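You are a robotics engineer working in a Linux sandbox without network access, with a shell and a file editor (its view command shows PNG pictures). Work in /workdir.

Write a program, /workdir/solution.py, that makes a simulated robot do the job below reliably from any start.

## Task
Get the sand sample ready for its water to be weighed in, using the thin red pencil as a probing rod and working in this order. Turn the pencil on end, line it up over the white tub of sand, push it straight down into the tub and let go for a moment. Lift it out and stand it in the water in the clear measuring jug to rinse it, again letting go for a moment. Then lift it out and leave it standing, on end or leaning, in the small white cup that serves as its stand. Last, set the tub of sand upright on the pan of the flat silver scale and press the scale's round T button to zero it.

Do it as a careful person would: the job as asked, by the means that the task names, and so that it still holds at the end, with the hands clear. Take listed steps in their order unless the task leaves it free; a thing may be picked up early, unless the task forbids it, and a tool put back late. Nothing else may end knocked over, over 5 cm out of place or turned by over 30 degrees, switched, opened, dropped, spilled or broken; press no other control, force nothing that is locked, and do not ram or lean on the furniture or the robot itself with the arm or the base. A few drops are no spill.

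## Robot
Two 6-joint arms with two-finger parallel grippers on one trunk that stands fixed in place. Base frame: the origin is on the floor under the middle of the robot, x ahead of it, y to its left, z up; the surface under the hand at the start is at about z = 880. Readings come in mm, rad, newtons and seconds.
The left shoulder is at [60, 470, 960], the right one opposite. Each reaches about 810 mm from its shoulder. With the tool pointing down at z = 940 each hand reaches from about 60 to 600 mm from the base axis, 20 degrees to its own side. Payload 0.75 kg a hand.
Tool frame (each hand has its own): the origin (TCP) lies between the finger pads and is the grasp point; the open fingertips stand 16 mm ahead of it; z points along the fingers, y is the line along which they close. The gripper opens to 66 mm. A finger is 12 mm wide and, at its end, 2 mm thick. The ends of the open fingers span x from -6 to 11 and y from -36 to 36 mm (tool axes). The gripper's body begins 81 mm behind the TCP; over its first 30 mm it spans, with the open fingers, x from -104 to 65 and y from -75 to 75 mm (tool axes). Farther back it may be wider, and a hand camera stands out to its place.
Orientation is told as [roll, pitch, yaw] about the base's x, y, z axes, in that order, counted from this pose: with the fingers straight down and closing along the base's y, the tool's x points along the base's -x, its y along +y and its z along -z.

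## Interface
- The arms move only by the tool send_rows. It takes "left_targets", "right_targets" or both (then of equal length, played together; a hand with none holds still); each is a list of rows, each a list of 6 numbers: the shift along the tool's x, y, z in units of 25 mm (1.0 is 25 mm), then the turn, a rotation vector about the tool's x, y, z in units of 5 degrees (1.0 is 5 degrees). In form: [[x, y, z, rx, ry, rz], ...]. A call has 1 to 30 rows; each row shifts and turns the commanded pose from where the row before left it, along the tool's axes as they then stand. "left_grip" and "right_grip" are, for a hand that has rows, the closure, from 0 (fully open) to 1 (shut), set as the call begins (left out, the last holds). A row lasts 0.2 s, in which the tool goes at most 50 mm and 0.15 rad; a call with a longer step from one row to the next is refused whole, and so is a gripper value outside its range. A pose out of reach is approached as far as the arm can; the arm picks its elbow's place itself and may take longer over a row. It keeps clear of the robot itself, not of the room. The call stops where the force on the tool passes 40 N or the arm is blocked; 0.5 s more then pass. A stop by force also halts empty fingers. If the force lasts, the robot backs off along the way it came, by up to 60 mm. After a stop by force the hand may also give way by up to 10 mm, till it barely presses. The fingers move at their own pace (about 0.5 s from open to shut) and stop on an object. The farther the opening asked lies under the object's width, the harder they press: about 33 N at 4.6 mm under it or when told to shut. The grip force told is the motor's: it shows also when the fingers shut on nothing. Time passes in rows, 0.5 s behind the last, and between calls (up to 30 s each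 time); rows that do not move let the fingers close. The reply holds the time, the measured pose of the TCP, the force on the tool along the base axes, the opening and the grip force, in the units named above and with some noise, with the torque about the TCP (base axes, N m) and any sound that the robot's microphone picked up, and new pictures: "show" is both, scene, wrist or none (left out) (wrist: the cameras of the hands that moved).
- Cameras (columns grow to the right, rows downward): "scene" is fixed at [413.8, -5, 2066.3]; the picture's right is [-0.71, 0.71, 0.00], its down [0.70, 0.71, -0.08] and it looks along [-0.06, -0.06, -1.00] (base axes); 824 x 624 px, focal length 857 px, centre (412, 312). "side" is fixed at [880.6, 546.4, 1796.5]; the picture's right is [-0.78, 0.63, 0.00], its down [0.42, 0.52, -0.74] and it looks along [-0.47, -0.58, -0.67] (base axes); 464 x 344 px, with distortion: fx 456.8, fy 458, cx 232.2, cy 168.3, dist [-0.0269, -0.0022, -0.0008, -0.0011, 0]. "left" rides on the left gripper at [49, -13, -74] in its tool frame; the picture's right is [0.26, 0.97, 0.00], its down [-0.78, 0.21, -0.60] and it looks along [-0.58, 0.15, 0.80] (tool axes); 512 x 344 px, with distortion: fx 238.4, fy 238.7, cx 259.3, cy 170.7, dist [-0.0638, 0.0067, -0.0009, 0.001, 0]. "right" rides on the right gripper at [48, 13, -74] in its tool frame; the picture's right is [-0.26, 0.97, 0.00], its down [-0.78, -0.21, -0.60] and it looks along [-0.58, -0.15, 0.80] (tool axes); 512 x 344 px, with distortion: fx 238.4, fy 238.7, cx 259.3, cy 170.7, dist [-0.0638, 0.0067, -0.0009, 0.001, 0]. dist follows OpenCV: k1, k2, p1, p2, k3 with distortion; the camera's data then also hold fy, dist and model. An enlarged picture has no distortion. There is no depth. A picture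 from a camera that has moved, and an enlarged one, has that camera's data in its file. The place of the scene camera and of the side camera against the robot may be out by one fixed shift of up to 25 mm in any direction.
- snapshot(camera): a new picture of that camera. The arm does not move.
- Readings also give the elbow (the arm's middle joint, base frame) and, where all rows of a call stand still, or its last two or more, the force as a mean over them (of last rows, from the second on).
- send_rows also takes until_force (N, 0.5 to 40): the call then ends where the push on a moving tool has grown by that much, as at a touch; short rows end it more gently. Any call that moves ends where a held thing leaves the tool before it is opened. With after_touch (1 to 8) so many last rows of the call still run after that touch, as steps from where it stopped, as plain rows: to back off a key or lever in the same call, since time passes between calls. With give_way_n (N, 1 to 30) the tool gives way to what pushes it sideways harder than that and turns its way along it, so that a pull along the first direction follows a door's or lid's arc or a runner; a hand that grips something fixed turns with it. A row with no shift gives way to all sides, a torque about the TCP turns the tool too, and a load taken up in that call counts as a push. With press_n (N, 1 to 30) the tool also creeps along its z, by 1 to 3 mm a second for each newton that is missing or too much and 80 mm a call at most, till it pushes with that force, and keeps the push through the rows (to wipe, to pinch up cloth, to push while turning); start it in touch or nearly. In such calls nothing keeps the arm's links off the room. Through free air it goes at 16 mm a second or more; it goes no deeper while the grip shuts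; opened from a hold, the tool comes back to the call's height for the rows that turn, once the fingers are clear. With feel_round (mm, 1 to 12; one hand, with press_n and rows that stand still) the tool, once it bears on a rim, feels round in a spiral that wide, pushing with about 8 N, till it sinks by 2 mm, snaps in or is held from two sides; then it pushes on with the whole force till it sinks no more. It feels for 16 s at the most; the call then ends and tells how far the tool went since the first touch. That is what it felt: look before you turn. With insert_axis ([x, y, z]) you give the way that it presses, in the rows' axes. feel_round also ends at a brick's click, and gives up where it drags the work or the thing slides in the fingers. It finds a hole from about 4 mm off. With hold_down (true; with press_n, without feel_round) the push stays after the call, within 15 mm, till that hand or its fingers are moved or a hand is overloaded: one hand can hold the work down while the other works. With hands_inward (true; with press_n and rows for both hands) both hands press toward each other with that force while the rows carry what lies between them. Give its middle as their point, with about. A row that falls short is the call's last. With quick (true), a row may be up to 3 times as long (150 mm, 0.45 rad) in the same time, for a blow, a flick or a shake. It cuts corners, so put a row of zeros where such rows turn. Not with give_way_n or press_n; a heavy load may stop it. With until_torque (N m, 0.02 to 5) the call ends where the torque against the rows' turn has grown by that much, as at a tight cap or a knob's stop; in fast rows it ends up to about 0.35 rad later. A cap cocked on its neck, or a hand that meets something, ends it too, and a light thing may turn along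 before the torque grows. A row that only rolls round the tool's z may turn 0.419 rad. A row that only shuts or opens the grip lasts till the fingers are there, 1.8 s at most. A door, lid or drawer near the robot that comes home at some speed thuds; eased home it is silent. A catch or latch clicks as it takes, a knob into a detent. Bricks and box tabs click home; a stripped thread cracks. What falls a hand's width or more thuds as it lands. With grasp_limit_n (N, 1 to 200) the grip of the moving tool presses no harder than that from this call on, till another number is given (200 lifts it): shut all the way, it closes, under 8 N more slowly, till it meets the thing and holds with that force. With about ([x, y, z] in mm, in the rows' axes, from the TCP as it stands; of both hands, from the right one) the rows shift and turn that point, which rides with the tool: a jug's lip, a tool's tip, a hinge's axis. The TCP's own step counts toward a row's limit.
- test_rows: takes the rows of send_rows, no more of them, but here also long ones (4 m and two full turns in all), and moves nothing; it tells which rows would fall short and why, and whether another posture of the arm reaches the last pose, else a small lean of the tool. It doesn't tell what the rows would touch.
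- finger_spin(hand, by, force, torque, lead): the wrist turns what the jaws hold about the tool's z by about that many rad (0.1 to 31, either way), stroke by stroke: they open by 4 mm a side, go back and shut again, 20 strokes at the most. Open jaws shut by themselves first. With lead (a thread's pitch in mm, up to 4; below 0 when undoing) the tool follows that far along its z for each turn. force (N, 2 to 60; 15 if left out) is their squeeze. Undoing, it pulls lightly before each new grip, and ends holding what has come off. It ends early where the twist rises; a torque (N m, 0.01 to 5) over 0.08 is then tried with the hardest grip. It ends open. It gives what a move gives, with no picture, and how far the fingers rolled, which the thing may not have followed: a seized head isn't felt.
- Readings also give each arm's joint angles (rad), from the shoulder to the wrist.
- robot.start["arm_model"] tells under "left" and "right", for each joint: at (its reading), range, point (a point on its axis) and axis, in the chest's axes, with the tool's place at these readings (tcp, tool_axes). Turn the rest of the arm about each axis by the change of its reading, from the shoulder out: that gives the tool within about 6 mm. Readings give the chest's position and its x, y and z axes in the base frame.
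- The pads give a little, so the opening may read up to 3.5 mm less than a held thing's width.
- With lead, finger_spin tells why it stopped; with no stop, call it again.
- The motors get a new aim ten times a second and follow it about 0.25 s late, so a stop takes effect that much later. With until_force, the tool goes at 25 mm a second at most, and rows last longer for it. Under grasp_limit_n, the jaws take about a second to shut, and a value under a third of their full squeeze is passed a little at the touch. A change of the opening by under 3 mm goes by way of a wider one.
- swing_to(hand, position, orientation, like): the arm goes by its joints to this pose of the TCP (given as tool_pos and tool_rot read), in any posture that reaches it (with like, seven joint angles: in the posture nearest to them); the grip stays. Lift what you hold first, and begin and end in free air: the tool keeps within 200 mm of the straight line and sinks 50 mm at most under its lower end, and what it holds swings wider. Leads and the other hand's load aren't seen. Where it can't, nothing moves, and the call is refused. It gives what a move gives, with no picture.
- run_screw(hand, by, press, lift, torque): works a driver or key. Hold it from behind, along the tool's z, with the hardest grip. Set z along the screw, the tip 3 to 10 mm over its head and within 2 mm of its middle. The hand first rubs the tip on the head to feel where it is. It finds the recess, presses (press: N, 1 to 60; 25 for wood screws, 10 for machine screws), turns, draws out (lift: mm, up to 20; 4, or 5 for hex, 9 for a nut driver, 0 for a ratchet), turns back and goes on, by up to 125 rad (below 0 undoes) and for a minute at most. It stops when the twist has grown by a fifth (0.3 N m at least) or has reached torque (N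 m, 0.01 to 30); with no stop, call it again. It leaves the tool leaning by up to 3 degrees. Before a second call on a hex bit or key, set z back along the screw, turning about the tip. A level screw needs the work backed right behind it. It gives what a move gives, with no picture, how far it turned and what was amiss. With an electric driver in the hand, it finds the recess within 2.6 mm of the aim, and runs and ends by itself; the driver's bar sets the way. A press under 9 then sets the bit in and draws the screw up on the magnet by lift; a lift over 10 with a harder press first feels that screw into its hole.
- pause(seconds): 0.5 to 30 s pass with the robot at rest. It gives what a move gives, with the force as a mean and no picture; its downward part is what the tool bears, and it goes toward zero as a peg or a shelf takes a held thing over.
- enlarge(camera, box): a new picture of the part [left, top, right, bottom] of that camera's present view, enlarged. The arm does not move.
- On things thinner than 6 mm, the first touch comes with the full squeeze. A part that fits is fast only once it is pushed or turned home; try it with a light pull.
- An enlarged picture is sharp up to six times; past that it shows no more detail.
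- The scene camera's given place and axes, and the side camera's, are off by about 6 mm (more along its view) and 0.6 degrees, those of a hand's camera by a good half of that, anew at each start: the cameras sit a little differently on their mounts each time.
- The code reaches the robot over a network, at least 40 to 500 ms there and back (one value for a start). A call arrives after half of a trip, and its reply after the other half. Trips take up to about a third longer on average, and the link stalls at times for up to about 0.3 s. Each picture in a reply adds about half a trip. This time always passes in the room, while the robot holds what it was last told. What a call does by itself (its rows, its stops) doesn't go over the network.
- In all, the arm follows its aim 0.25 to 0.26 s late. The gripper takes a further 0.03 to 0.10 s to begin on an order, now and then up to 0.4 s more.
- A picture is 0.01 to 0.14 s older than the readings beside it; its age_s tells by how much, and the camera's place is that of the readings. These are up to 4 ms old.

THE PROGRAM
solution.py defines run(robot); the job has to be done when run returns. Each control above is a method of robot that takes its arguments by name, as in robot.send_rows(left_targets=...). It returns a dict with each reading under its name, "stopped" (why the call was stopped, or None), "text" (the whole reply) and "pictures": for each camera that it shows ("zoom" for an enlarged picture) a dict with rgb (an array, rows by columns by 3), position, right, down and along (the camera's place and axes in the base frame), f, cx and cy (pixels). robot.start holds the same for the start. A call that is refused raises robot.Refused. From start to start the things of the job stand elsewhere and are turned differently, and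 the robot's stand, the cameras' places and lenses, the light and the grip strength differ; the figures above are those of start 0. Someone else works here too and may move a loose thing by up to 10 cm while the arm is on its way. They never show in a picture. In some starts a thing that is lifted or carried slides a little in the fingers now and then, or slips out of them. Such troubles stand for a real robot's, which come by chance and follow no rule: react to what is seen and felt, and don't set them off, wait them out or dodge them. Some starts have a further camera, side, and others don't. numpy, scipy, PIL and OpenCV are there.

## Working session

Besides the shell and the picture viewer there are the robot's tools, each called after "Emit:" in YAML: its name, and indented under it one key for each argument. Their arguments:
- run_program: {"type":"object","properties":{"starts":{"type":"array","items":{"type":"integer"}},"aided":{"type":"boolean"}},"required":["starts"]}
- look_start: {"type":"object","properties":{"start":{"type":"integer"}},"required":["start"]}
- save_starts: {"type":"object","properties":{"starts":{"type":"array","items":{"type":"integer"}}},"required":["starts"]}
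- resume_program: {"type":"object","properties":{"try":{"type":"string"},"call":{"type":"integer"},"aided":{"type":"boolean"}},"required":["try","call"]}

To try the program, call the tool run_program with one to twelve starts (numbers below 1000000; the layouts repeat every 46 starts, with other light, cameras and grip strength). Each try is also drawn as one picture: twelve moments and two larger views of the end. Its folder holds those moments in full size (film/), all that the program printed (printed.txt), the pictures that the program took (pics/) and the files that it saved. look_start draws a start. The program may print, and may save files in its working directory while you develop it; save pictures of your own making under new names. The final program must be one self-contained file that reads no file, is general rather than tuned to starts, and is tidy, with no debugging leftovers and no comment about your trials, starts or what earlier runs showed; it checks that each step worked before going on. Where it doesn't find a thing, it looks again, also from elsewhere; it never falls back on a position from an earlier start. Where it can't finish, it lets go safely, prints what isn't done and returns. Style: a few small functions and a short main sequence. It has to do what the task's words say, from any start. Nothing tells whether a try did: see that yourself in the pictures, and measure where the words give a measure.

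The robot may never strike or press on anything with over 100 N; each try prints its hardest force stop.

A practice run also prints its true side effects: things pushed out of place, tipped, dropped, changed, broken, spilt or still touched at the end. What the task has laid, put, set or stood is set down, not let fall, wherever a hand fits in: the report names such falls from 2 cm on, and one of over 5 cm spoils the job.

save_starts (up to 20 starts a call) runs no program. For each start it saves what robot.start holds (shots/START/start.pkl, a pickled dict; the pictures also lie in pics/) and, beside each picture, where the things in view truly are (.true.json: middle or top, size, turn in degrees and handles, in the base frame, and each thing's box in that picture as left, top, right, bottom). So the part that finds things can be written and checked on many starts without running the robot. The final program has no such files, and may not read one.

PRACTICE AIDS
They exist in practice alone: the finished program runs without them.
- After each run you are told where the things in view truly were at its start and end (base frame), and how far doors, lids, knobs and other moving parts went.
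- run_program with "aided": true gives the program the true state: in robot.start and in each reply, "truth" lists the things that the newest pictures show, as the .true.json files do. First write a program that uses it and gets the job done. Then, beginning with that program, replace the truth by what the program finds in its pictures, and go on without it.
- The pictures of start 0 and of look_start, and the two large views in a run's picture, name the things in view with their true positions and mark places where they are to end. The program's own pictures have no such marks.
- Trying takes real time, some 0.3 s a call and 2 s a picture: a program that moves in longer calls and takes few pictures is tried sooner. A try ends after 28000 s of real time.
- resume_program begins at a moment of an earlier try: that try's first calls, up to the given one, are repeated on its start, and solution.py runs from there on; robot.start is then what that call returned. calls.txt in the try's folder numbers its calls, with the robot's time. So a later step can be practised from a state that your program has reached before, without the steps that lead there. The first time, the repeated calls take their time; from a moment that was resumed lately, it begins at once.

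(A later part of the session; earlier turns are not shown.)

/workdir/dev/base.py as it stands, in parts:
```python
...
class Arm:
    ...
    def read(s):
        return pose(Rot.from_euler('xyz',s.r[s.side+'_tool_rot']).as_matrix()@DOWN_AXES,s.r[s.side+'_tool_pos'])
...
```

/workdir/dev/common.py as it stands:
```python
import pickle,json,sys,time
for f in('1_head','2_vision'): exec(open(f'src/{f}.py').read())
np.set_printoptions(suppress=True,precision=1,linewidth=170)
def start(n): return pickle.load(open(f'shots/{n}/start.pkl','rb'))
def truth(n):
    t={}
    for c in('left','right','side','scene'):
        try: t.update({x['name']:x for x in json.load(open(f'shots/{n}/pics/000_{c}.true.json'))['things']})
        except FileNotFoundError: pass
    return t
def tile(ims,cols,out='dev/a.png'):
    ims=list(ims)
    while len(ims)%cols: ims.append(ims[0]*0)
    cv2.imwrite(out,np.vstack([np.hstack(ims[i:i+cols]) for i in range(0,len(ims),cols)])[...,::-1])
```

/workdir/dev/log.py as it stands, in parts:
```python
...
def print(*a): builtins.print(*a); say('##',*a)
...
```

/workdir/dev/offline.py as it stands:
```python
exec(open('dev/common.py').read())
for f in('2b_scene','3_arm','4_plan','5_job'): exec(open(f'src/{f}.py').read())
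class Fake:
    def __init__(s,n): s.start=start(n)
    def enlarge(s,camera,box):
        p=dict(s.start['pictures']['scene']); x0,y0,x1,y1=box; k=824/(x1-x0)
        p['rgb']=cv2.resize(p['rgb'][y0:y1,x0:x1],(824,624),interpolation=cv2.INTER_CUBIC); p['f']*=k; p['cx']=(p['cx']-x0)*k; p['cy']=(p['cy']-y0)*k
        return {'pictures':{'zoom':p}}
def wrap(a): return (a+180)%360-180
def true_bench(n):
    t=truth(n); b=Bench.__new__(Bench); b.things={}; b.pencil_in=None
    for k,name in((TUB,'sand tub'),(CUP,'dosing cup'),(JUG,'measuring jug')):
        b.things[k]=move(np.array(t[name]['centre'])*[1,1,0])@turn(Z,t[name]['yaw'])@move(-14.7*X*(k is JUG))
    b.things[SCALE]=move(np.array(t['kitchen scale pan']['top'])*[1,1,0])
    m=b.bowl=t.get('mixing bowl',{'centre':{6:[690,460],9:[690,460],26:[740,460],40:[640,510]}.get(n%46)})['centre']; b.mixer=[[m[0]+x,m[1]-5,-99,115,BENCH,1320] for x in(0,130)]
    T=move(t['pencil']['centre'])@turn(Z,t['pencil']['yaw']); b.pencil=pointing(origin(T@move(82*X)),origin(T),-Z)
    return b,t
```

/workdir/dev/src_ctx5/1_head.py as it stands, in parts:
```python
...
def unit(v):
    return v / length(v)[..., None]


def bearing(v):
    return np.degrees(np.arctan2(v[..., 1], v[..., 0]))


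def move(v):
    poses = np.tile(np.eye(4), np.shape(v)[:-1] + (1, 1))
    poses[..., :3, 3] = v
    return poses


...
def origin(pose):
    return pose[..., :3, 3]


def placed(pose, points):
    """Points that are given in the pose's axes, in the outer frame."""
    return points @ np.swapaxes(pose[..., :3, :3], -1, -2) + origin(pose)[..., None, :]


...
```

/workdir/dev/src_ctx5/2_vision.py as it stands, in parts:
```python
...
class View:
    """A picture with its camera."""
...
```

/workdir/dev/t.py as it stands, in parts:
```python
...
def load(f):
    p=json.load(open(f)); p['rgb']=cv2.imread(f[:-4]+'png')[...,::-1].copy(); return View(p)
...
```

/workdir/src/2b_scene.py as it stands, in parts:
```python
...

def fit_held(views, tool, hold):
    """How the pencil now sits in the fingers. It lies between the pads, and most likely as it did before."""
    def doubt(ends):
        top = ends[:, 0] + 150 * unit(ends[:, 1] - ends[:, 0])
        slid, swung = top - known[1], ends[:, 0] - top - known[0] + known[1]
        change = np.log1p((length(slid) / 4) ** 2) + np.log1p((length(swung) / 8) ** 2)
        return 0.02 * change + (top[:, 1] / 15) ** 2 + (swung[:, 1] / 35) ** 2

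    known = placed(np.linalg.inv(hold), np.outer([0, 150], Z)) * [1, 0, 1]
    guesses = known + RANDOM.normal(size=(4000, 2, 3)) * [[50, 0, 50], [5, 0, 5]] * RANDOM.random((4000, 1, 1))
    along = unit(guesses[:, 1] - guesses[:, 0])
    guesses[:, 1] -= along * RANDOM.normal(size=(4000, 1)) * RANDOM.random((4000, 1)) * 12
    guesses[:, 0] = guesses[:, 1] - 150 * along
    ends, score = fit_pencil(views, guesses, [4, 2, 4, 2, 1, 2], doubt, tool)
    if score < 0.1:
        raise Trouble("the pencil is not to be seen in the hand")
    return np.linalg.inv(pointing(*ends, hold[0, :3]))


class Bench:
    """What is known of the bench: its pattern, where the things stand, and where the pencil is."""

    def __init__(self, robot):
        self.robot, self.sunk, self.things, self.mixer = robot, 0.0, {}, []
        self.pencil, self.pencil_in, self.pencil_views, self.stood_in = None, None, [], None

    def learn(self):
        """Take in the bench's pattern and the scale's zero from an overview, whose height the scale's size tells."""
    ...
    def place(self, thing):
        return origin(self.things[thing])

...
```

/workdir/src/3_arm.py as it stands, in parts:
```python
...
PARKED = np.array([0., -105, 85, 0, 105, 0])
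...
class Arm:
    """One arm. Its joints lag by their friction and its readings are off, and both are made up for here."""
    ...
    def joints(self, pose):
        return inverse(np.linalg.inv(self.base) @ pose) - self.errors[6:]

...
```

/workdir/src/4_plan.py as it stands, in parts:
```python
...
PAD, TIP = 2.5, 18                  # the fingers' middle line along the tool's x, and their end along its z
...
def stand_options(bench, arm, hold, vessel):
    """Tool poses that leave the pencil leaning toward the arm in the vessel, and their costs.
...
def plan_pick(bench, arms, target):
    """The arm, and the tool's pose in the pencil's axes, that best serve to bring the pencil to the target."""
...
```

```bash
cd /workdir; sed -n 10,120p runs/028_start0/out.txt | cut -c1-220; grep -n -B14 -A3 "cannot reach" runs/028_start38/out.txt | cut -c1-220
```

```text
[26 60s] survey scale[ 660.7 -250.3    0. ] tub[ 332.3 -171.9    0. ] cup[628.2 -89.6   0. ] jug[518.1 146.5   0. ] jugyaw -154 -153.0 sunk -6.4
[26 60s] INJECT ('stale2', 'tub', (-20, 75))
[26 60s]   fit_pencil 0.73 [0.72] c[290.5  81.4 884. ] lean 90 az 178 | err [0.5 0.2 0. ] true lean 90 az 178 lo 879
[26 60s]   fit_pencil 0.22 [0.22] c[ 332.8 -205.2  943.8] lean 48 az -60 | err [  44.7 -285.2   59.8] true lean 90 az 178 lo 879
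[26 60s] mixer err [-11.8  -1.8]
[26 60s] ## Done: finding the things
[26 60s] PICK for tub left al 78 u s141 tilt 12
[28 71s]   learn left [ 1.7 -2.7 -0. ] 0.6deg  
[28 71s]   fit_pencil 0.75 [0.72, 0.8] c[290.5  81.3 884. ] lean 90 az 178 | err [0.6 0.1 0. ] true lean 90 az 178 lo 879
[28 71s]   fit_pencil 0.78 [0.8] c[291.   81.1 884. ] lean 90 az 178 | err [ 1.1 -0.1 -0. ] true lean 90 az 178 lo 879
[29 73s]   grip left 30 -> 30.0 tcp [225.4  81.3 964.2]
[32 76s]   settle [-0.4 -0.4  0.7] w 30.0
[33 77s]   learn left [ 0.3 -0.  -0.1] 0.1deg  
[33 77s]   fit_pencil 0.76 [0.72, 0.8, 0.79] c[290.5  81.3 884. ] lean 90 az 178 | err [0.6 0.1 0. ] true lean 90 az 178 lo 879
[33 77s]   fit_pencil 0.77 [0.79] c[290.9  81.  884. ] lean 90 az 178 | err [ 1.  -0.2  0. ] true lean 90 az 178 lo 879
[34 80s]   ease at [231.8  82.8 897.8] short [-0.1 -0.7  2.6] F [0.0, -3.8, 12.3] 
[36 82s]   grip left 0 -> 6.6 tcp [231.6  82.8 897.9]
[36 82s]   hold [12.8  0.5 11.5] al 77 ytilt -0.7 w 6.6
[37 85s] STAND tub tilt 81 q [ -52.  -43.   65. -104.   43.  -64.] az 93
[38 89s]   settle [-2.4  0.6  1.4] w 6.6
[38 89s]   watch right [ -41. -121.  120.   47.  102. -103.] side-on 0.23
[40 95s]   learn right [-0.4 -2.  -1.8] 0.4deg  
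[41 97s]   learn left [0. 0. 0.] 0.0deg NO MATCH 
[42 97s]   fit_pencil 0.45 [0.63, 0.57, 0.52] c[ 329.  -182.9 1074.1] lean 10 az 77 | err [ -8.3 -11.    0.1] true lean 0 az 164 lo 988
[42 97s]   hold [12.7  0.2 10.6] al 67 ytilt -2.3 w 6.6
[42 97s]   check tub ['[ 332.  -171.8] 0.41', '[ 332.1 -171.8] 0.41'] shift [-0.2  0.1  0. ] err [-0.3  0.1  0. ] yaw 0
[42 97s] STAND tub tilt 71 q [-53. -45.  61. -83.  40. -82.] az 93
[43 101s]   settle [-2.8 -0.9  0.6] w 6.6
[44 102s]   learn right [ 0.2 -0.7  0.4] 0.2deg  
[45 102s]   check tub ['[ 332.9 -171.7] 0.52', '[ 332.9 -171.8] 0.52'] shift [0.8 0.1 0. ] err [0.5 0.1 0. ] yaw 0
[47 106s]   learn left [1.3 0.6 1.8] 0.4deg  
[49 108s]   settle [ 0.1 -0.1 -0.2] w 6.6
[51 110s]   ease at [ 335.2 -147.2 1029.9] short [1.4 0.3 1.1] F [13.6, -17.8, -1.5] c[ 333.3 -165.7  969.8] lean 4 az 95 | err [ -6.1 -10.8  -0.2] true lean 0 az -121 lo 884
[53 111s]    pencil moved [343.0, -137.0, 969.0] -> [331.0, -158.0, 963.0] [array([ 335.6, -146.7, 1030. ]), array([ 222. , -443.2, 1087.2])]
[53 113s]   grip left 66 -> 65.8 tcp [ 335.6 -146.7 1030. ]
[54 113s]    pencil moved [331.0, -158.0, 963.0] -> [320.0, -178.0, 946.0] [array([ 335.6, -146.7, 1030. ]), array([ 222. , -443.2, 1087.2])]
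[55 119s]   grip left 66 -> 65.8 tcp [ 330.9 -159.  1131.9]
[55 119s]   watch right [ -40. -121.  120.   48.  102. -102.] side-on 0.21
[57 122s]   learn right [ 0.5 -0.3  0.2] 0.2deg  
[63 133s] survey scale[ 660.7 -250.4    0. ] tub[ 332.3 -171.     0. ] cup[628.2 -89.6   0. ] jug[518.1 146.5   0. ] jugyaw -154 -153.0 sunk -6.4
[63 133s]   fit_pencil 0.51 [0.25, 0.84] c[ 316.7 -195.2  943.5] lean 46 az -120 | err [-0.5  0.7 -2.5] true lean 44 az -119 lo 883
[63 133s] ## Done: probing the sand
[63 133s] PICK for jug right al 45 u s159 tilt 1
[65 140s]   learn right [-0.9 -1.  -1. ] 0.3deg  
[65 140s]   fit_pencil 0.55 [0.25, 0.83, 0.72] c[ 316.8 -195.5  943.6] lean 46 az -120 | err [-0.4  0.3 -2.4] true lean 44 az -119 lo 883
[66 142s]   grip right 30 -> 29.8 tcp [ 290.  -241.5 1078.3]
[70 145s]   settle [0.7 0.3 0. ] w 29.8
[71 146s]   learn right [-0.1  0.1  0.2] 0.1deg  
[71 146s]   fit_pencil 0.57 [0.25, 0.83, 0.72, 0.68] c[ 317.  -195.4  943.6] lean 46 az -120 | err [-0.2  0.5 -1.4] true lean 44 az -119 lo 883
[73 150s]   settle [ 0.7 -0.2 -0.7] w 29.8
[74 151s]   grip right 0 -> 6.3 tcp [ 291.5 -241.3 1005.4]
[74 151s]   hold [-2.2  0.5 14.3] al 44 ytilt 0.1 w 6.3
[75 154s] STAND jug tilt 57 q [  58.  -35.   33.  -18.   34. -158.] az -135
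[76 160s]   settle [-1.3 -0.8  1.8] w 6.3
[76 160s]   watch left [ -26. -128.  117.  -11.   51.   12.] side-on 0.94
[78 164s]   learn left [2.  2.8 1.3] 0.4deg  
[79 166s]   learn right [-0.9  1.2  0.8] 0.3deg  
[80 166s]   fit_pencil 0.48 [0.63, 0.44, 0.65] c[ 491.8  121.8 1124.9] lean 27 az -130 | err [ 0.9  1.8 -2.1] true lean 23 az -131 lo 1047
[80 166s]   hold [-3.5 -1.6 15.6] al 45 ytilt 0.1 w 6.3
[80 166s]   check jug ['[518.1 146.7] 0.29', '[518.1 146.7] 0.29'] shift [-0.   0.2  0. ] err [-0.1  0.1  0. ] yaw -154
[80 166s] STAND jug tilt 58 q [  58.  -36.   34.  -17.   34. -158.] az -135
[81 170s]   settle [-0.7  0.2  1.7] w 6.3
[82 170s]   learn left [ 0.1  0.4 -1.3] 0.2deg  
[83 170s]   check jug ['[518.6 146.7] 0.37', '[518.6 146.7] 0.37'] shift [0.5 0.  0. ] err [0.4 0.1 0. ] yaw -154
[83 170s] ## While rinsing the pencil: the right arm cannot reach there
[84 173s]   grip left 65.8 -> 65.8 tcp [ 280.8  316.6 1128.8]
[85 174s]   grip left 66 -> 65.8 tcp [ 280.7  316.5 1128.8]
[92 185s] survey scale[ 660.7 -250.3    0. ] tub[ 332.2 -172.8    0. ] cup[628.2 -89.6   0. ] jug[518.1 146.5   0. ] jugyaw -154 -153.0 sunk -6.4
[92 185s] STAND jug tilt 58 q [  58.  -36.   34.  -17.   34. -158.] az -135
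[94 195s]   settle [-1.2  0.3  0.7] w 6.3
[94 195s]   watch left [   4. -120.  114.  -42.   64.   56.] side-on 0.95
[96 200s]   learn left [0.2 0.5 2.1] 0.4deg  
[97 201s]   learn right [-0.6  0.3 -0. ] 0.1deg  
[98 201s]   fit_pencil 0.51 [0.64, 0.45, 0.67] c[ 493.1  119.7 1123.2] lean 27 az -130 | err [ 1.3  1.8 -1.8] true lean 24 az -130 lo 1046
[98 201s]   hold [-4.  -1.6 16.3] al 45 ytilt 0.1 w 6.3
[98 201s]   check jug ['[518.6 148.5] 0.31', '[518.8 148.5] 0.31'] shift [0.5 2.  0. ] err [0.4 1.9 0. ] yaw -154
[98 201s] STAND jug tilt 58 q [  58.  -36.   33.  -17.   34. -158.] az -135
[100 206s]   settle [ 2.2 -0.3 -1.4] w 6.3
[101 206s]   learn left [-0.  -0.2  0.4] 0.1deg  
[102 206s]   check jug ['[518.8 148.6] 0.41', '[518.7 148.6] 0.41'] shift [0.1 0.2 0. ] err [0.5 2.1 0. ] yaw -154
[102 206s] ## While rinsing the pencil: the right arm cannot reach there
[103 209s]   grip left 65.8 -> 65.8 tcp [ 312.5  352.7 1134.5]
[104 210s]   grip left 66 -> 65.8 tcp [ 312.5  352.7 1134.5]
[111 221s] survey scale[ 660.7 -250.3    0. ] tub[ 332.2 -172.5    0. ] cup[628.2 -89.6   0. ] jug[518.1 146.5   0. ] jugyaw -154 -153.0 sunk -6.4
[111 221s] STAND jug tilt 58 q [  58.  -36.   34.  -17.   34. -158.] az -135
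[114 232s]   settle [0.4 0.5 0.1] w 6.7
[114 232s]   watch left [ -27. -128.  117.  -10.   51.   11.] side-on 0.94
[116 236s]   learn left [ 0.6  0.6 -0.7] 0.2deg  
[117 238s]   learn right [-0.3 -0.  -0.2] 0.0deg  
[118 238s]   fit_pencil 0.53 [0.63, 0.47, 0.67] c[ 493.3  118.  1124.4] lean 27 az -130 | err [ 0.5  2.  -1.6] true lean 24 az -130 lo 1047
[118 238s]   hold [-4.2 -1.6 15.9] al 45 ytilt 0.0 w 6.7
[118 238s]   check jug ['[518.6 146.7] 0.28', '[518.6 146.7] 0.28'] shift [0.5 0.2 0. ] err [0.4 0.2 0. ] yaw -154
[118 238s] STAND jug tilt 58 q [  58.  -36.   34.  -17.   34. -158.] az -135
[120 242s]   settle [ 1.1 -0.2 -1.3] w 6.7
[121 243s]   learn left [-0.2  0.  -0.4] 0.1deg  
[122 243s]   check jug ['[518.3 148.5] 0.37', '[518.3 148.5] 0.37'] shift [-0.3  1.8  0. ] err [0.1 2.  0. ] yaw -154
[122 243s] ## While rinsing the pencil: the right arm cannot reach there
[123 246s]   grip left 65.8 -> 65.8 tcp [ 279.4  312.5 1128.9]
[124 247s]   grip left 66 -> 65.8 tcp [ 279.3  312.5 1128.9]
[131 258s] survey scale[ 660.7 -250.3    0. ] tub[ 332.2 -172.8    0. ] cup[628.2 -89.6   0. ] jug[518.1 146.5   0. ] jugyaw -154 -153.0 sunk -6.4
[131 258s] STAND jug tilt 58 q [  58.  -36.   34.  -17.   34. -158.] az -135
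[134 269s]   settle [-0.5  0.3  0.2] w 6.7
[134 269s]   watch left [ -27. -127.  117.   -9.   51.   10.] side-on 0.94
[136 273s]   learn left [-0.3 -0.1  0. ] 0.0deg  
[137 275s]   learn right [ 0.5 -0.4  0.5] 0.1deg  
[138 275s]   fit_pencil 0.50 [0.62, 0.46, 0.66] c[ 493.5  119.4 1122.8] lean 27 az -129 | err [ 0.6  2.4 -2.2] true lean 24 az -129 lo 1046
[138 275s]   hold [-4.9 -1.8 16.4] al 45 ytilt 0.2 w 6.7
[138 275s]   check jug ['[518.7 146.8] 0.27', '[518.7 146.8] 0.27'] shift [0.5 0.3 0. ] err [0.5 0.3 0. ] yaw -154
[138 275s] STAND jug tilt 58 q [  58.  -36.   34.  -17.   34. -158.] az -135
[141 280s]   settle [-0.5 -0.6  1.2] w 6.7
[142 281s]   learn left [-0.2 -0.2  0.3] 0.0deg  
30-[43 101s]   watch right [ -21. -120.  119.   44.   80.  -78.] side-on 0.92
31-[45 106s]   learn right [-1.  -2.7 -1.1] 0.3deg  
32-[46 108s]   learn left [-0.1 -0.8  0.2] 0.2deg  
33-[47 108s]   fit_pencil 0.57 [0.71, 0.75, 0.45] c[ 462.3 -186.4 1069.2] lean 2 az 94 | err [-1.8  0.9 -0.8] true lean 0 az 65 lo 984
34-[47 108s]   hold [11.4 -0.9 10.2] al 76 ytilt -0.8 w 7.0
35-[47 108s]   check tub ['[ 461.3 -185.6] 0.34', '[ 461.3 -185.6] 0.34'] shift [0.4 1.1 0. ] err [0.1 1.7 0. ] yaw 0
36-[47 108s] STAND tub tilt 80 q [-65. -35.  48.  92.  27.  79.] az 121
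37-[48 112s]   settle [ 1.4 -0.9 -1.9] w 7.0
38-[49 113s]   learn right [ 0.5 -0.1  1.2] 0.3deg  
39-[50 113s]   check tub ['[ 461.6 -186.9] 0.41', '[ 461.6 -186.9] 0.41'] shift [ 0.3 -1.3  0. ] err [0.5 0.5 0. ] yaw 0
40-[52 118s]   learn left [ 0.1 -0.3 -0.2] 0.1deg  
41-[54 120s]   settle [ 1.1 -0.5 -0.3] w 7.0
42-[56 123s]   ease at [ 446.6 -171.3 1029.4] short [ 0.7 -1.4  1.3] F [12.6, -24.2, -4.6] c[ 459.1 -182.1  970.2] lean 4 az 122 | err [-1.   0.2 -0.8] true lean 0 az 123 lo 885
43-[58 126s]   grip left 66 -> 66.0 tcp [ 447.3 -170.9 1033.8]
44:[58 126s] ## While probing the sand: the left arm cannot reach there
45-[59 126s]    pencil moved [444.0, -157.0, 969.0] -> [431.0, -137.0, 962.0] [array([ 447.3, -170.9, 1033.8]), array([ 295.5, -429.3, 1089.4])]
46-[59 127s]   grip left 66.0 -> 66.0 tcp [ 447.4 -170.9 1034.1]
47-[61 130s]   grip left 66 -> 66.0 tcp [ 432.2 -158.8 1083.5]
```

```bash
cd /workdir; cp -r src dev/src_ctx6
cat > dev/p1.py <<'E'
exec(open('dev/offline.py').read())
tilt=lambda T:int(np.degrees(np.arccos(np.clip(-T[2,2],-1,1))))
for n in eval(sys.argv[1]):
    b,t=true_bench(n); f=Fake(n); arms=[Arm(f,s) for s in('left','right')]; out=[]
    for a in arms: a.q=PARKED
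    for a in arms:
        try:
            _ch=cheapest
            def cheapest(o,aim):
                o=list(o); ST=min(x[0] for x in o); globals()['C']=ST; return _ch(o,aim)
            _,h=plan_pick(b,[a],TUB); pk=b.pencil@h; q=a.joints(pk); s=stand_options(b,a,h,TUB); g=s[0][s[1].argmin()]
            out.append(f"{a.side[0]} C{C:.1f} al{tilt(h)}{'u' if h[2,0]>0 else 'd'} s{placed(h,np.array([[PAD,0,9]]))[0,2]:.0f} el{q[2]:.0f} j6 {q[5]:.0f} st{s[1].min():.1f} el{a.joints(g)[2]:.0f}")
        except Trouble as e: out.append(a.side[0]+' --')
        cheapest=_ch
    print(n,origin(b.pencil@move(82*Z))[:2].round(),'az%.0f'%bearing(b.pencil[:3,2]),'tub',b.place(TUB)[:2].round(),' | '.join(out),flush=True)
E
python3 dev/p1.py "range(46)"
```

```text
0 [292.  98.] az178 tub [ 336. -154.] l C9.7 al78u s141 el94 j6 -75 st3.1 el66 | r --
1 [401. 220.] az-104 tub [422. -81.] l C10.2 al78u s141 el72 j6 -127 st3.0 el73 | r --
2 [241.  87.] az-84 tub [330. -50.] l C12.6 al90d s140 el69 j6 17 st2.9 el87 | r C14.2 al90d s140 el50 j6 153 st2.7 el95
3 [317. 217.] az95 tub [320. -28.] l C9.3 al78u s141 el116 j6 61 st2.6 el91 | r --
4 [332.  13.] az73 tub [449.  10.] l C9.5 al78u s141 el72 j6 61 st2.8 el81 | r --
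5 [312. 153.] az79 tub [ 340. -101.] l C9.6 al78u s141 el104 j6 70 st3.0 el80 | r --
6 [425. 145.] az136 tub [446. -11.] l C9.4 al78u s141 el94 j6 3 st2.9 el77 | r --
7 [318. 260.] az58 tub [356. 105.] l C9.4 al78u s141 el107 j6 107 st2.6 el111 | r --
8 [391. 273.] az43 tub [293. -39.] l C9.6 al78u s141 el85 j6 124 st2.6 el92 | r --
9 [468. 108.] az-7 tub [287.  -8.] l C19.2 al102d s139 el37 j6 -35 st3.7 el92 | r --
10 [332. 189.] az-44 tub [328. -89.] l C12.7 al90d s140 el78 j6 -2 st3.1 el78 | r --
11 [294. 156.] az24 tub [320. -60.] l C9.7 al78u s141 el85 j6 120 st2.7 el84 | r --
12 [339.  -9.] az-156 tub [ 417. -129.] l C18.3 al78u s141 el40 j6 -95 st3.4 el60 | r C8.9 al78u s141 el75 j6 46 st2.4 el96
13 [300. 233.] az-145 tub [410. -47.] l C9.8 al78u s141 el107 j6 -104 st2.9 el75 | r --
14 [309.  19.] az110 tub [ 341. -152.] l C9.6 al78u s141 el88 j6 13 st3.1 el66 | r C17.3 al102u s139 el38 j6 132 st4.6 el116
15 [294. 217.] az-108 tub [289.  -8.] l C9.5 al78u s141 el91 j6 -136 st2.5 el99 | r --
16 [344. 105.] az-139 tub [334. -44.] l C11.3 al90u s140 el72 j6 -100 st2.8 el96 | r --
17 [313. 100.] az-174 tub [311. -50.] l C9.3 al78u s141 el89 j6 -80 st2.7 el87 | r C16.4 al65u s153 el37 j6 78 st2.5 el90
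18 [287.  71.] az45 tub [ 322. -101.] l C9.7 al78u s141 el80 j6 93 st3.0 el73 | r --
19 [318. 208.] az168 tub [393.  18.] l C9.3 al78u s141 el116 j6 -51 st2.6 el91 | r --
20 [331. 108.] az-109 tub [351. -98.] l C10.7 al78u s141 el57 j6 -135 st3.0 el79 | r C10.2 al78u s141 el47 j6 -8 st2.4 el102
21 [424. 182.] az-20 tub [ 364. -118.] l C13.9 al102d s139 el70 j6 -20 st3.8 el73 | r --
22 [366. 250.] az-83 tub [456. -62.] l C10.5 al78u s141 el78 j6 -144 st3.0 el72 | r --
23 [275. 329.] az-108 tub [316.  33.] l C9.4 al78u s141 el114 j6 -130 st2.5 el104 | r --
24 [385.  75.] az-15 tub [303. -67.] l C14.3 al102d s139 el53 j6 -37 st3.6 el86 | r --
25 [295. 211.] az-41 tub [ 306. -107.] l C12.4 al78d s141 el77 j6 -5 st2.9 el73 | r --
26 [383. 186.] az-111 tub [392. -69.] l C10.1 al78u s141 el71 j6 -125 st3.0 el72 | r C16.4 al65u s153 el28 j6 -7 st2.6 el79
27 [332. 113.] az63 tub [365. -55.] l C9.4 al78u s141 el88 j6 83 st2.8 el79 | r --
28 [315. 191.] az-88 tub [419.  25.] l C10.5 al78u s141 el76 j6 -150 st2.7 el89 | r --
29 [324. 209.] az103 tub [391. -66.] l C9.7 al78u s141 el116 j6 50 st3.0 el73 | r --
30 [292.  27.] az-23 tub [ 346. -183.] l C14.9 al90u s140 el44 j6 144 st3.8 el65 | r C17.1 al102u s139 el42 j6 -91 st4.7 el125
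31 [308. 242.] az-60 tub [355. -35.] l C12.0 al78d s141 el82 j6 12 st2.7 el85 | r --
32 [310. 161.] az92 tub [330. -76.] l C9.5 al78u s141 el109 j6 55 st2.8 el79 | r --
33 [368. 183.] az-92 tub [ 373. -108.] l C10.6 al78u s141 el65 j6 -142 st3.0 el73 | r --
34 [321. 102.] az-119 tub [ 323. -115.] l C10.5 al78u s141 el62 j6 -128 st3.0 el78 | r C9.9 al78u s141 el51 j6 6 st2.5 el111
35 [371. 163.] az84 tub [ 300. -109.] l C9.4 al78u s141 el96 j6 70 st3.0 el74 | r --
36 [334. 253.] az59 tub [330. -20.] l C9.3 al78u s141 el103 j6 106 st2.6 el92 | r --
37 [387. 273.] az-171 tub [337. -45.] l C9.4 al78u s141 el112 j6 -59 st2.7 el85 | r --
38 [406.   7.] az71 tub [ 450. -169.] l C13.1 al78u s141 el52 j6 68 st5.4 el49 | r C38.7 al114d s147 el30 j6 -19 st21.9 el83
39 [301.  91.] az79 tub [ 331. -117.] l C9.6 al78u s141 el96 j6 60 st3.0 el77 | r --
40 [299. 197.] az119 tub [418. -15.] l C9.5 al78u s141 el121 j6 20 st2.8 el81 | r --
41 [418. 267.] az51 tub [465. -18.] l C9.9 al78u s141 el81 j6 117 st3.0 el72 | r --
42 [276. 216.] az69 tub [312. -79.] l C9.4 al78u s141 el115 j6 87 st2.8 el80 | r --
43 [369. 100.] az13 tub [403. -70.] l C14.3 al102u s149 el65 j6 115 st5.3 el72 | r --
44 [301. 170.] az-93 tub [339. -76.] l C10.6 al78u s141 el74 j6 -148 st2.9 el78 | r C10.6 al65u s143 el45 j6 -27 st2.5 el89
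45 [418. 218.] az-103 tub [346.   6.] l C9.8 al78u s141 el68 j6 -126 st2.6 el95 | r --
```

```bash
cd /workdir; grep -H "STOP" runs/02[1-8]*/out.txt | cut -c1-170; for s in 021_start1 028_start44; do grep -n "left the tool" runs/$s/calls.txt | cut -c1-400; done; sed -n 1,3p runs/028_start44/calls.txt | cut -c1-300
```

```text
runs/023_start12/out.txt:[162 337s]    STOP stopped in row 1 (right hand): the held thing left the tool; the commanded pose is now the measured one
runs/025_start14/out.txt:[182 391s]    STOP stopped in row 1 (right hand): the held thing left the tool; the commanded pose is now the measured one
runs/026_start13/out.txt:[198 346s]    STOP stopped in row 4 (left hand): the force on the tool passed its limit at 40 N (the readings are from after the stop); the comma
runs/027_start24/out.txt:[169 353s]    STOP stopped in row 1 (right hand): the held thing left the tool; the commanded pose is now the measured one
runs/028_start44/out.txt:[59 131s]    STOP stopped in row 11 (right hand): the held thing left the tool; the commanded pose is now the measured one
1 1.8 s send_rows
2 3.8 s send_rows
3 4.0 s enlarge
```

```bash
cd /workdir; ls runs/028_start44/pics | head -40; ls runs/028_start44/film; cat dev/grid.py
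```

```text
000_left.json
000_left.png
000_right.json
000_right.png
000_scene.json
000_scene.png
000_side.json
000_side.png
003_zoom.json
003_zoom.png
004_zoom.json
004_zoom.png
005_zoom.json
005_zoom.png
006_zoom.json
006_zoom.png
009_left.json
009_left.png
013_left.json
013_left.png
017_left.json
017_left.png
022_right.json
022_right.png
025_right.json
025_right.png
029_right.json
029_right.png
032_zoom.json
032_zoom.png
033_zoom.json
033_zoom.png
034_zoom.json
034_zoom.png
035_zoom.json
035_zoom.png
038_right.json
038_right.png
044_right.json
044_right.png
00_0s.png
01_24s.png
02_54s.png
03_86s.png
04_111s.png
05_143s.png
06_186s.png
07_252s.png
08_335s.png
09_430s.png
10_550s.png
11_673s.png
import sys,cv2,numpy as np
out,cols,w=sys.argv[1],int(sys.argv[2]),int(sys.argv[3])
ims=[]
for f in sys.argv[4:]:
    im=cv2.imread(f); h=int(w*0.757); s=min(w/im.shape[1],h/im.shape[0])
    im=cv2.resize(im,None,fx=s,fy=s,interpolation=cv2.INTER_AREA if s<1 else cv2.INTER_CUBIC)
    c=np.zeros((h,w,3),np.uint8); c[:im.shape[0],:im.shape[1]]=im[:h,:w]
    p=f.split('/'); cv2.putText(c,(p[1][-9:]+' ' if len(p)>2 else '')+p[-1][:-4],(3,14),0,0.45,(0,255,255),1); ims.append(c)
while len(ims)%cols: ims.append(ims[0]*0)
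cv2.imwrite(out,np.vstack([np.hstack(ims[i:i+cols]) for i in range(0,len(ims),cols)]))
```

```bash
cd /workdir; ls runs/028_start44/pics | sed -n 37,70p | grep png | tr '\n' ' '; python3 dev/grid.py dev/a.png 2 700 runs/028_start44/v033_pencil5.jpg runs/028_start44/v055_pencil11.jpg runs/028_start44/film/03_86s.png runs/028_start44/film/05_143s.png; sed -n 14,32p runs/021_start1/out.txt | cut -c1-200
```

```text
038_right.png 044_right.png 058_zoom.png 059_zoom.png 060_zoom.png 061_zoom.png 064_right.png 072_right.png 086_zoom.png 087_zoom.png 088_zoom.png 089_zoom.png 091_left.png 094_left.png 098_left.png 102_right.png 105_right.png [27 56s]   hand_error [ 1.   0.1  0.4  1.7 -0.8  0.1]
[27 56s]   fit_pencil 0.81 [0.84, 0.81] c[402. 197. 884.] lean 90 az -103 | err [ 0.  2. -0.] true lean 90 az -104 lo 880
[28 59s]   grip left 30 -> 29.8 tcp [388.1 130.2 969. ]
[30 61s]   settle [-0.8  0.7 -1. ] w 29.8
[31 62s]   hand_error [-0.1  0.2 -0.1 -0.1  0.   0.1]
[31 62s]   fit_pencil 0.79 [0.84, 0.81, 0.8] c[402. 197. 884.] lean 90 az -103 | err [ 0.1  1.9 -0. ] true lean 90 az -104 lo 880
[32 65s]   ease at [390.7 139.9 898.3] short [1.8 0.1 3.1] F [6.4, -8.9, 16.1]
[34 68s]   grip left 0 -> 6.9 tcp [390.8 139.6 898.4]
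[34 68s]   hold [13.3  1.9 11.9] al 77 ytilt -0.1 w 6.9
[35 71s] STAND tub tilt 81 q [ -43.  -46.   71. -105.   47.  -63.] az 102
[36 78s]   settle [-0.2  0.6 -2.1] w 6.9
[37 79s]   hand_error [-0.4  2.6 -5.4 -0.5  0.8  0.8]
[39 88s]   hand_error [ 0.5 -1.9 -2.1 -0.7  0.1 -0.1]
[39 88s]   fit_pencil 0.43 [0.33, 0.63] c[ 427.  -109.2 1061.7] lean 6 az 79 | err [-3.1 -3.8  0.7] true lean 0 az -138 lo 975
[39 88s]   hold [13.2 -0.7 11.6] al 72 ytilt -2.5 w 6.9
[40 88s]   check tub ['[ 425.1 -104.3] 0.37', '[ 425.1 -104.3] 0.37'] shift [-0.9  0.9  0. ] err [-0.9  1.1  0. ] yaw 0
[40 88s] STAND tub tilt 76 q [-44. -48.  70. -93.  41. -73.] az 102
[42 94s]   settle [ 0.  -0.2  2.6] w 6.9
[47 100s]   settle [ 0.6  1.  -0.5] w 6.9
```

View /workdir/dev/a.png

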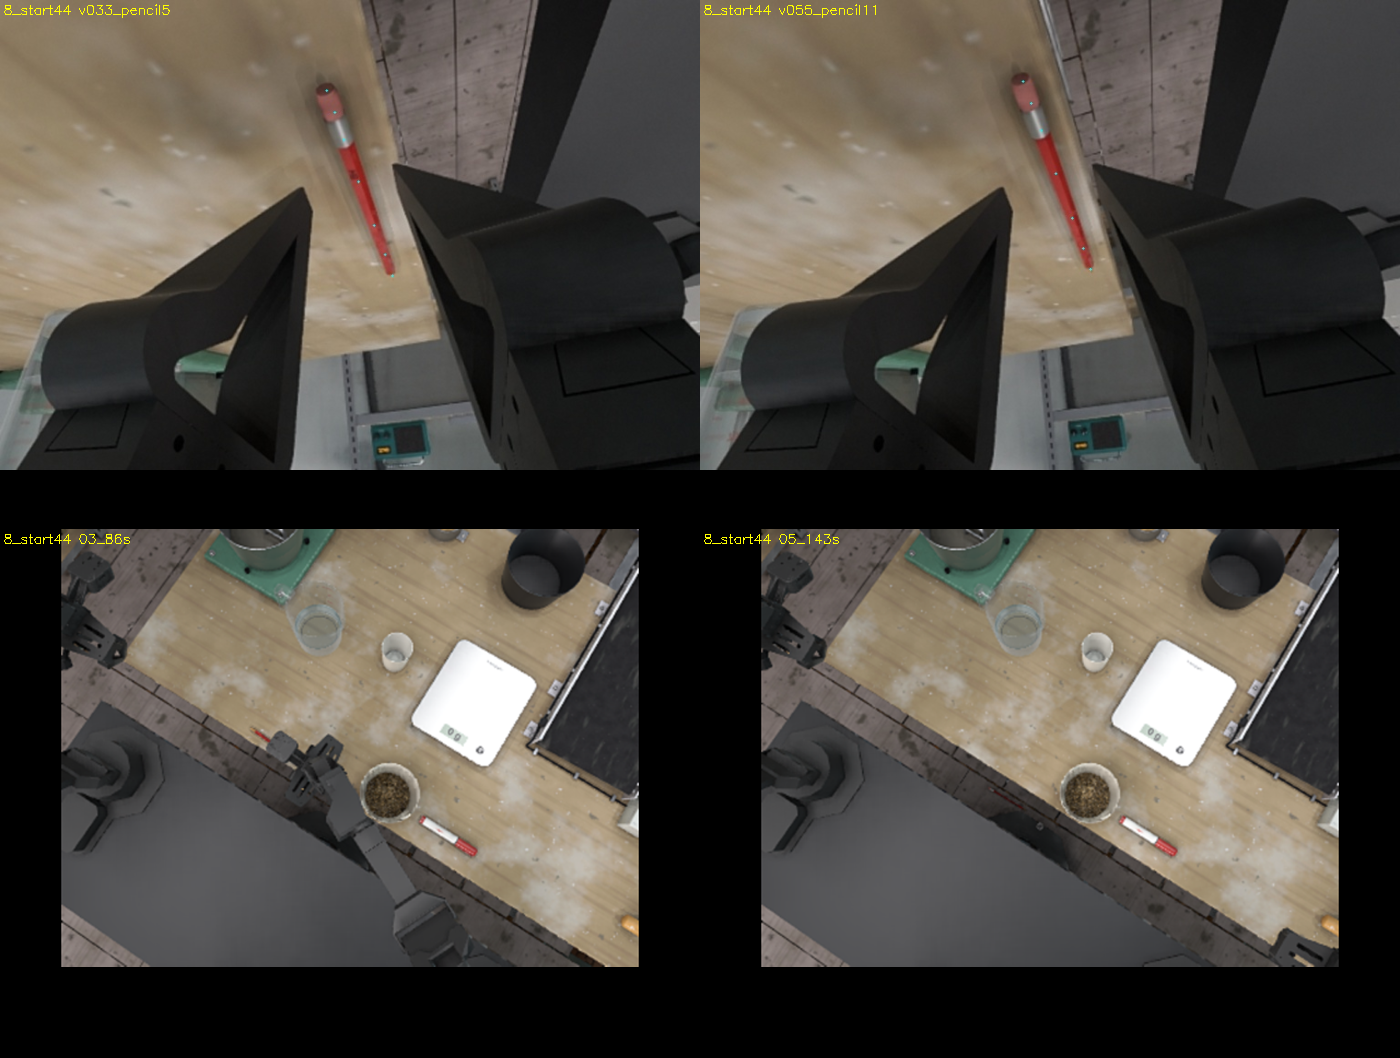

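```bash
cd /workdir; cat dev/common.py; cat > dev/h1.py <<'E'
exec(open('dev/offline.py').read())
import glob,pickle
def unpack(d):
    v=View.__new__(View); v.rgb=cv2.imdecode(d['jpg'],1); v.pose,v.focal,v.centre,v.dist=d['pose'],d['focal'],d['centre'],d['dist']; return v
def cases(pat='runs/02[3578]_*/d*_held.pkl'):
    for f in sorted(glob.glob(pat)):
        d=pickle.load(open(f,'rb')); 
        if d['A'] is None: continue
        d['f']=f[5:-9]; d['views']=[unpack(v) for v in d['views']]; yield d
def err(d,hold):
    P=d['tool']@np.linalg.inv(hold); c=origin(P@move(82*Z)); e=c-np.r_[np.r_[c[:2],1]@d['A'],0]-d['truth']['pencil']['centre']
    return e@np.c_[np.cross(d['tool'][:3,1],P[:3,2]),d['tool'][:3,1],P[:3,2]]
E
cat > dev/h2.py <<'E'
exec(open('dev/h1.py').read())
R=[]
for d in cases():
    if d['truth']['pencil']['centre'][2]<1000: continue
    try: h=fit_held(d['views'],d['tool'],d['hold'])
    except Trouble: print(d['f'],'unseen'); continue
    so=abs(unit(origin(d['views'][0].pose)-origin(d['tool']))@d['tool'][:3,1])
    a,b=err(d,d['hold']),err(d,h); R.append([*a,*b,so])
    if max(abs(a).max(),abs(b).max())>4: print(d['f'],'so%.2f'%so,a.round(1),b.round(1),flush=True)
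R=np.array(R); np.save('dev/h2.npy',R); print(len(R),np.sqrt((R**2).mean(0)).round(2),np.percentile(R[:,6],[0,5,10,25,50]).round(2))
E
time python3 dev/h2.py
```

```text
import pickle,json,sys,time
for f in('1_head','2_vision'): exec(open(f'src/{f}.py').read())
np.set_printoptions(suppress=True,precision=1,linewidth=170)
def start(n): return pickle.load(open(f'shots/{n}/start.pkl','rb'))
def truth(n):
    t={}
    for c in('left','right','side','scene'):
        try: t.update({x['name']:x for x in json.load(open(f'shots/{n}/pics/000_{c}.true.json'))['things']})
        except FileNotFoundError: pass
    return t
def tile(ims,cols,out='dev/a.png'):
    ims=list(ims)
    while len(ims)%cols: ims.append(ims[0]*0)
    cv2.imwrite(out,np.vstack([np.hstack(ims[i:i+cols]) for i in range(0,len(ims),cols)])[...,::-1])
023_start10/d041 so0.99 [ 4.3 -1.  -0.5] [ 0.5  0.9 -2.3]
023_start10/d082 so0.87 [-0.3 -1.8  0.3] [-0.4 -0.8  5.6]
023_start5/d083 so0.82 [-18.7   1.6  -0.1] [-0.5 -1.1 -0.1]
025_start14/d057 so1.00 [ 2.2 -4.7 -0.2] [-1.1  1.2 -0.7]
025_start17/d118 so0.70 [-4.4 -1.6 -1.6] [-0.1  1.3 -0.9]
025_start21/d042 so1.00 [0.2 6.4 4.3] [-0.2  2.1  4.7]
027_start24/d045 so1.00 [-1.2  7.   1.3] [-1.2  0.7 -1.3]
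027_start29/d041 so1.00 [ 0.5 -4.2 -1.4] [ 0.5 -0.8 -1.4]
028_start0/d042 so0.29 [-1.1  5.5 -1.1] [-11.8   6.9  -2.1]
028_start45/d042 so0.58 [30.5  0.9 -7.5] [-1.   0.7 -0.4]
028_start7/d110 so0.77 [5.1 0.1 2.3] [ 0.9 -0.   1. ]
135 [3.4 1.9 1.4 1.3 1.2 1.4 0.9] [0.3 0.5 0.6 0.8 0.9]
real	0m36.122s
user	0m35.393s
sys	0m0.375s
```

```bash
cd /workdir; cat > dev/h3.py <<'E'
exec(open('dev/h1.py').read())
import re
src=open('src/2b_scene.py').read(); body=src[src.index('def fit_held'):src.index('class Bench')]
D=[d for d in cases() if d['truth']['pencil']['centre'][2]>1000]
for a,b in eval(sys.argv[1]):
    exec(body.replace(a,b)); R=[]; print('==',b)
    for d in D:
        try: h=fit_held(d['views'],d['tool'],d['hold'])
        except Trouble: print(d['f'],'unseen'); continue
        e=err(d,h); R.append(e)
        if abs(e[:2]).max()>3.5: print('  ',d['f'],err(d,d['hold']).round(1),e.round(1),flush=True)
    print(np.sqrt((np.array(R)**2).mean(0)).round(2).tolist())
E
python3 dev/h3.py "[('0.02 * change','0.035 * change'),('0.02 * change','0.05 * change'),('(top[:, 1] / 15) ** 2','(top[:, 1] / 30) ** 2'),('0.02 * change + (top[:, 1] / 15)','0.035 * change + (top[:, 1] / 30)'),('0.02 * change + (top[:, 1] / 15)','0.035 * change + (top[:, 1] / 50)')]"
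```

```text
== 0.035 * change
   028_start0/d042 [-1.1  5.5 -1.1] [-3.4  3.9 -1.1]
[0.9, 1.07, 1.26]
== 0.05 * change
   028_start0/d042 [-1.1  5.5 -1.1] [-3.   4.  -1.2]
[0.87, 1.05, 1.23]
== (top[:, 1] / 30) ** 2
   028_start0/d042 [-1.1  5.5 -1.1] [-11.8   6.9  -2.2]
[1.34, 1.19, 1.4]
== 0.035 * change + (top[:, 1] / 30)
   028_start0/d042 [-1.1  5.5 -1.1] [-3.3  3.9 -1.1]
[0.89, 1.07, 1.28]
== 0.035 * change + (top[:, 1] / 50)
   028_start0/d042 [-1.1  5.5 -1.1] [-3.3  3.8 -1. ]
[0.89, 1.08, 1.28]
```

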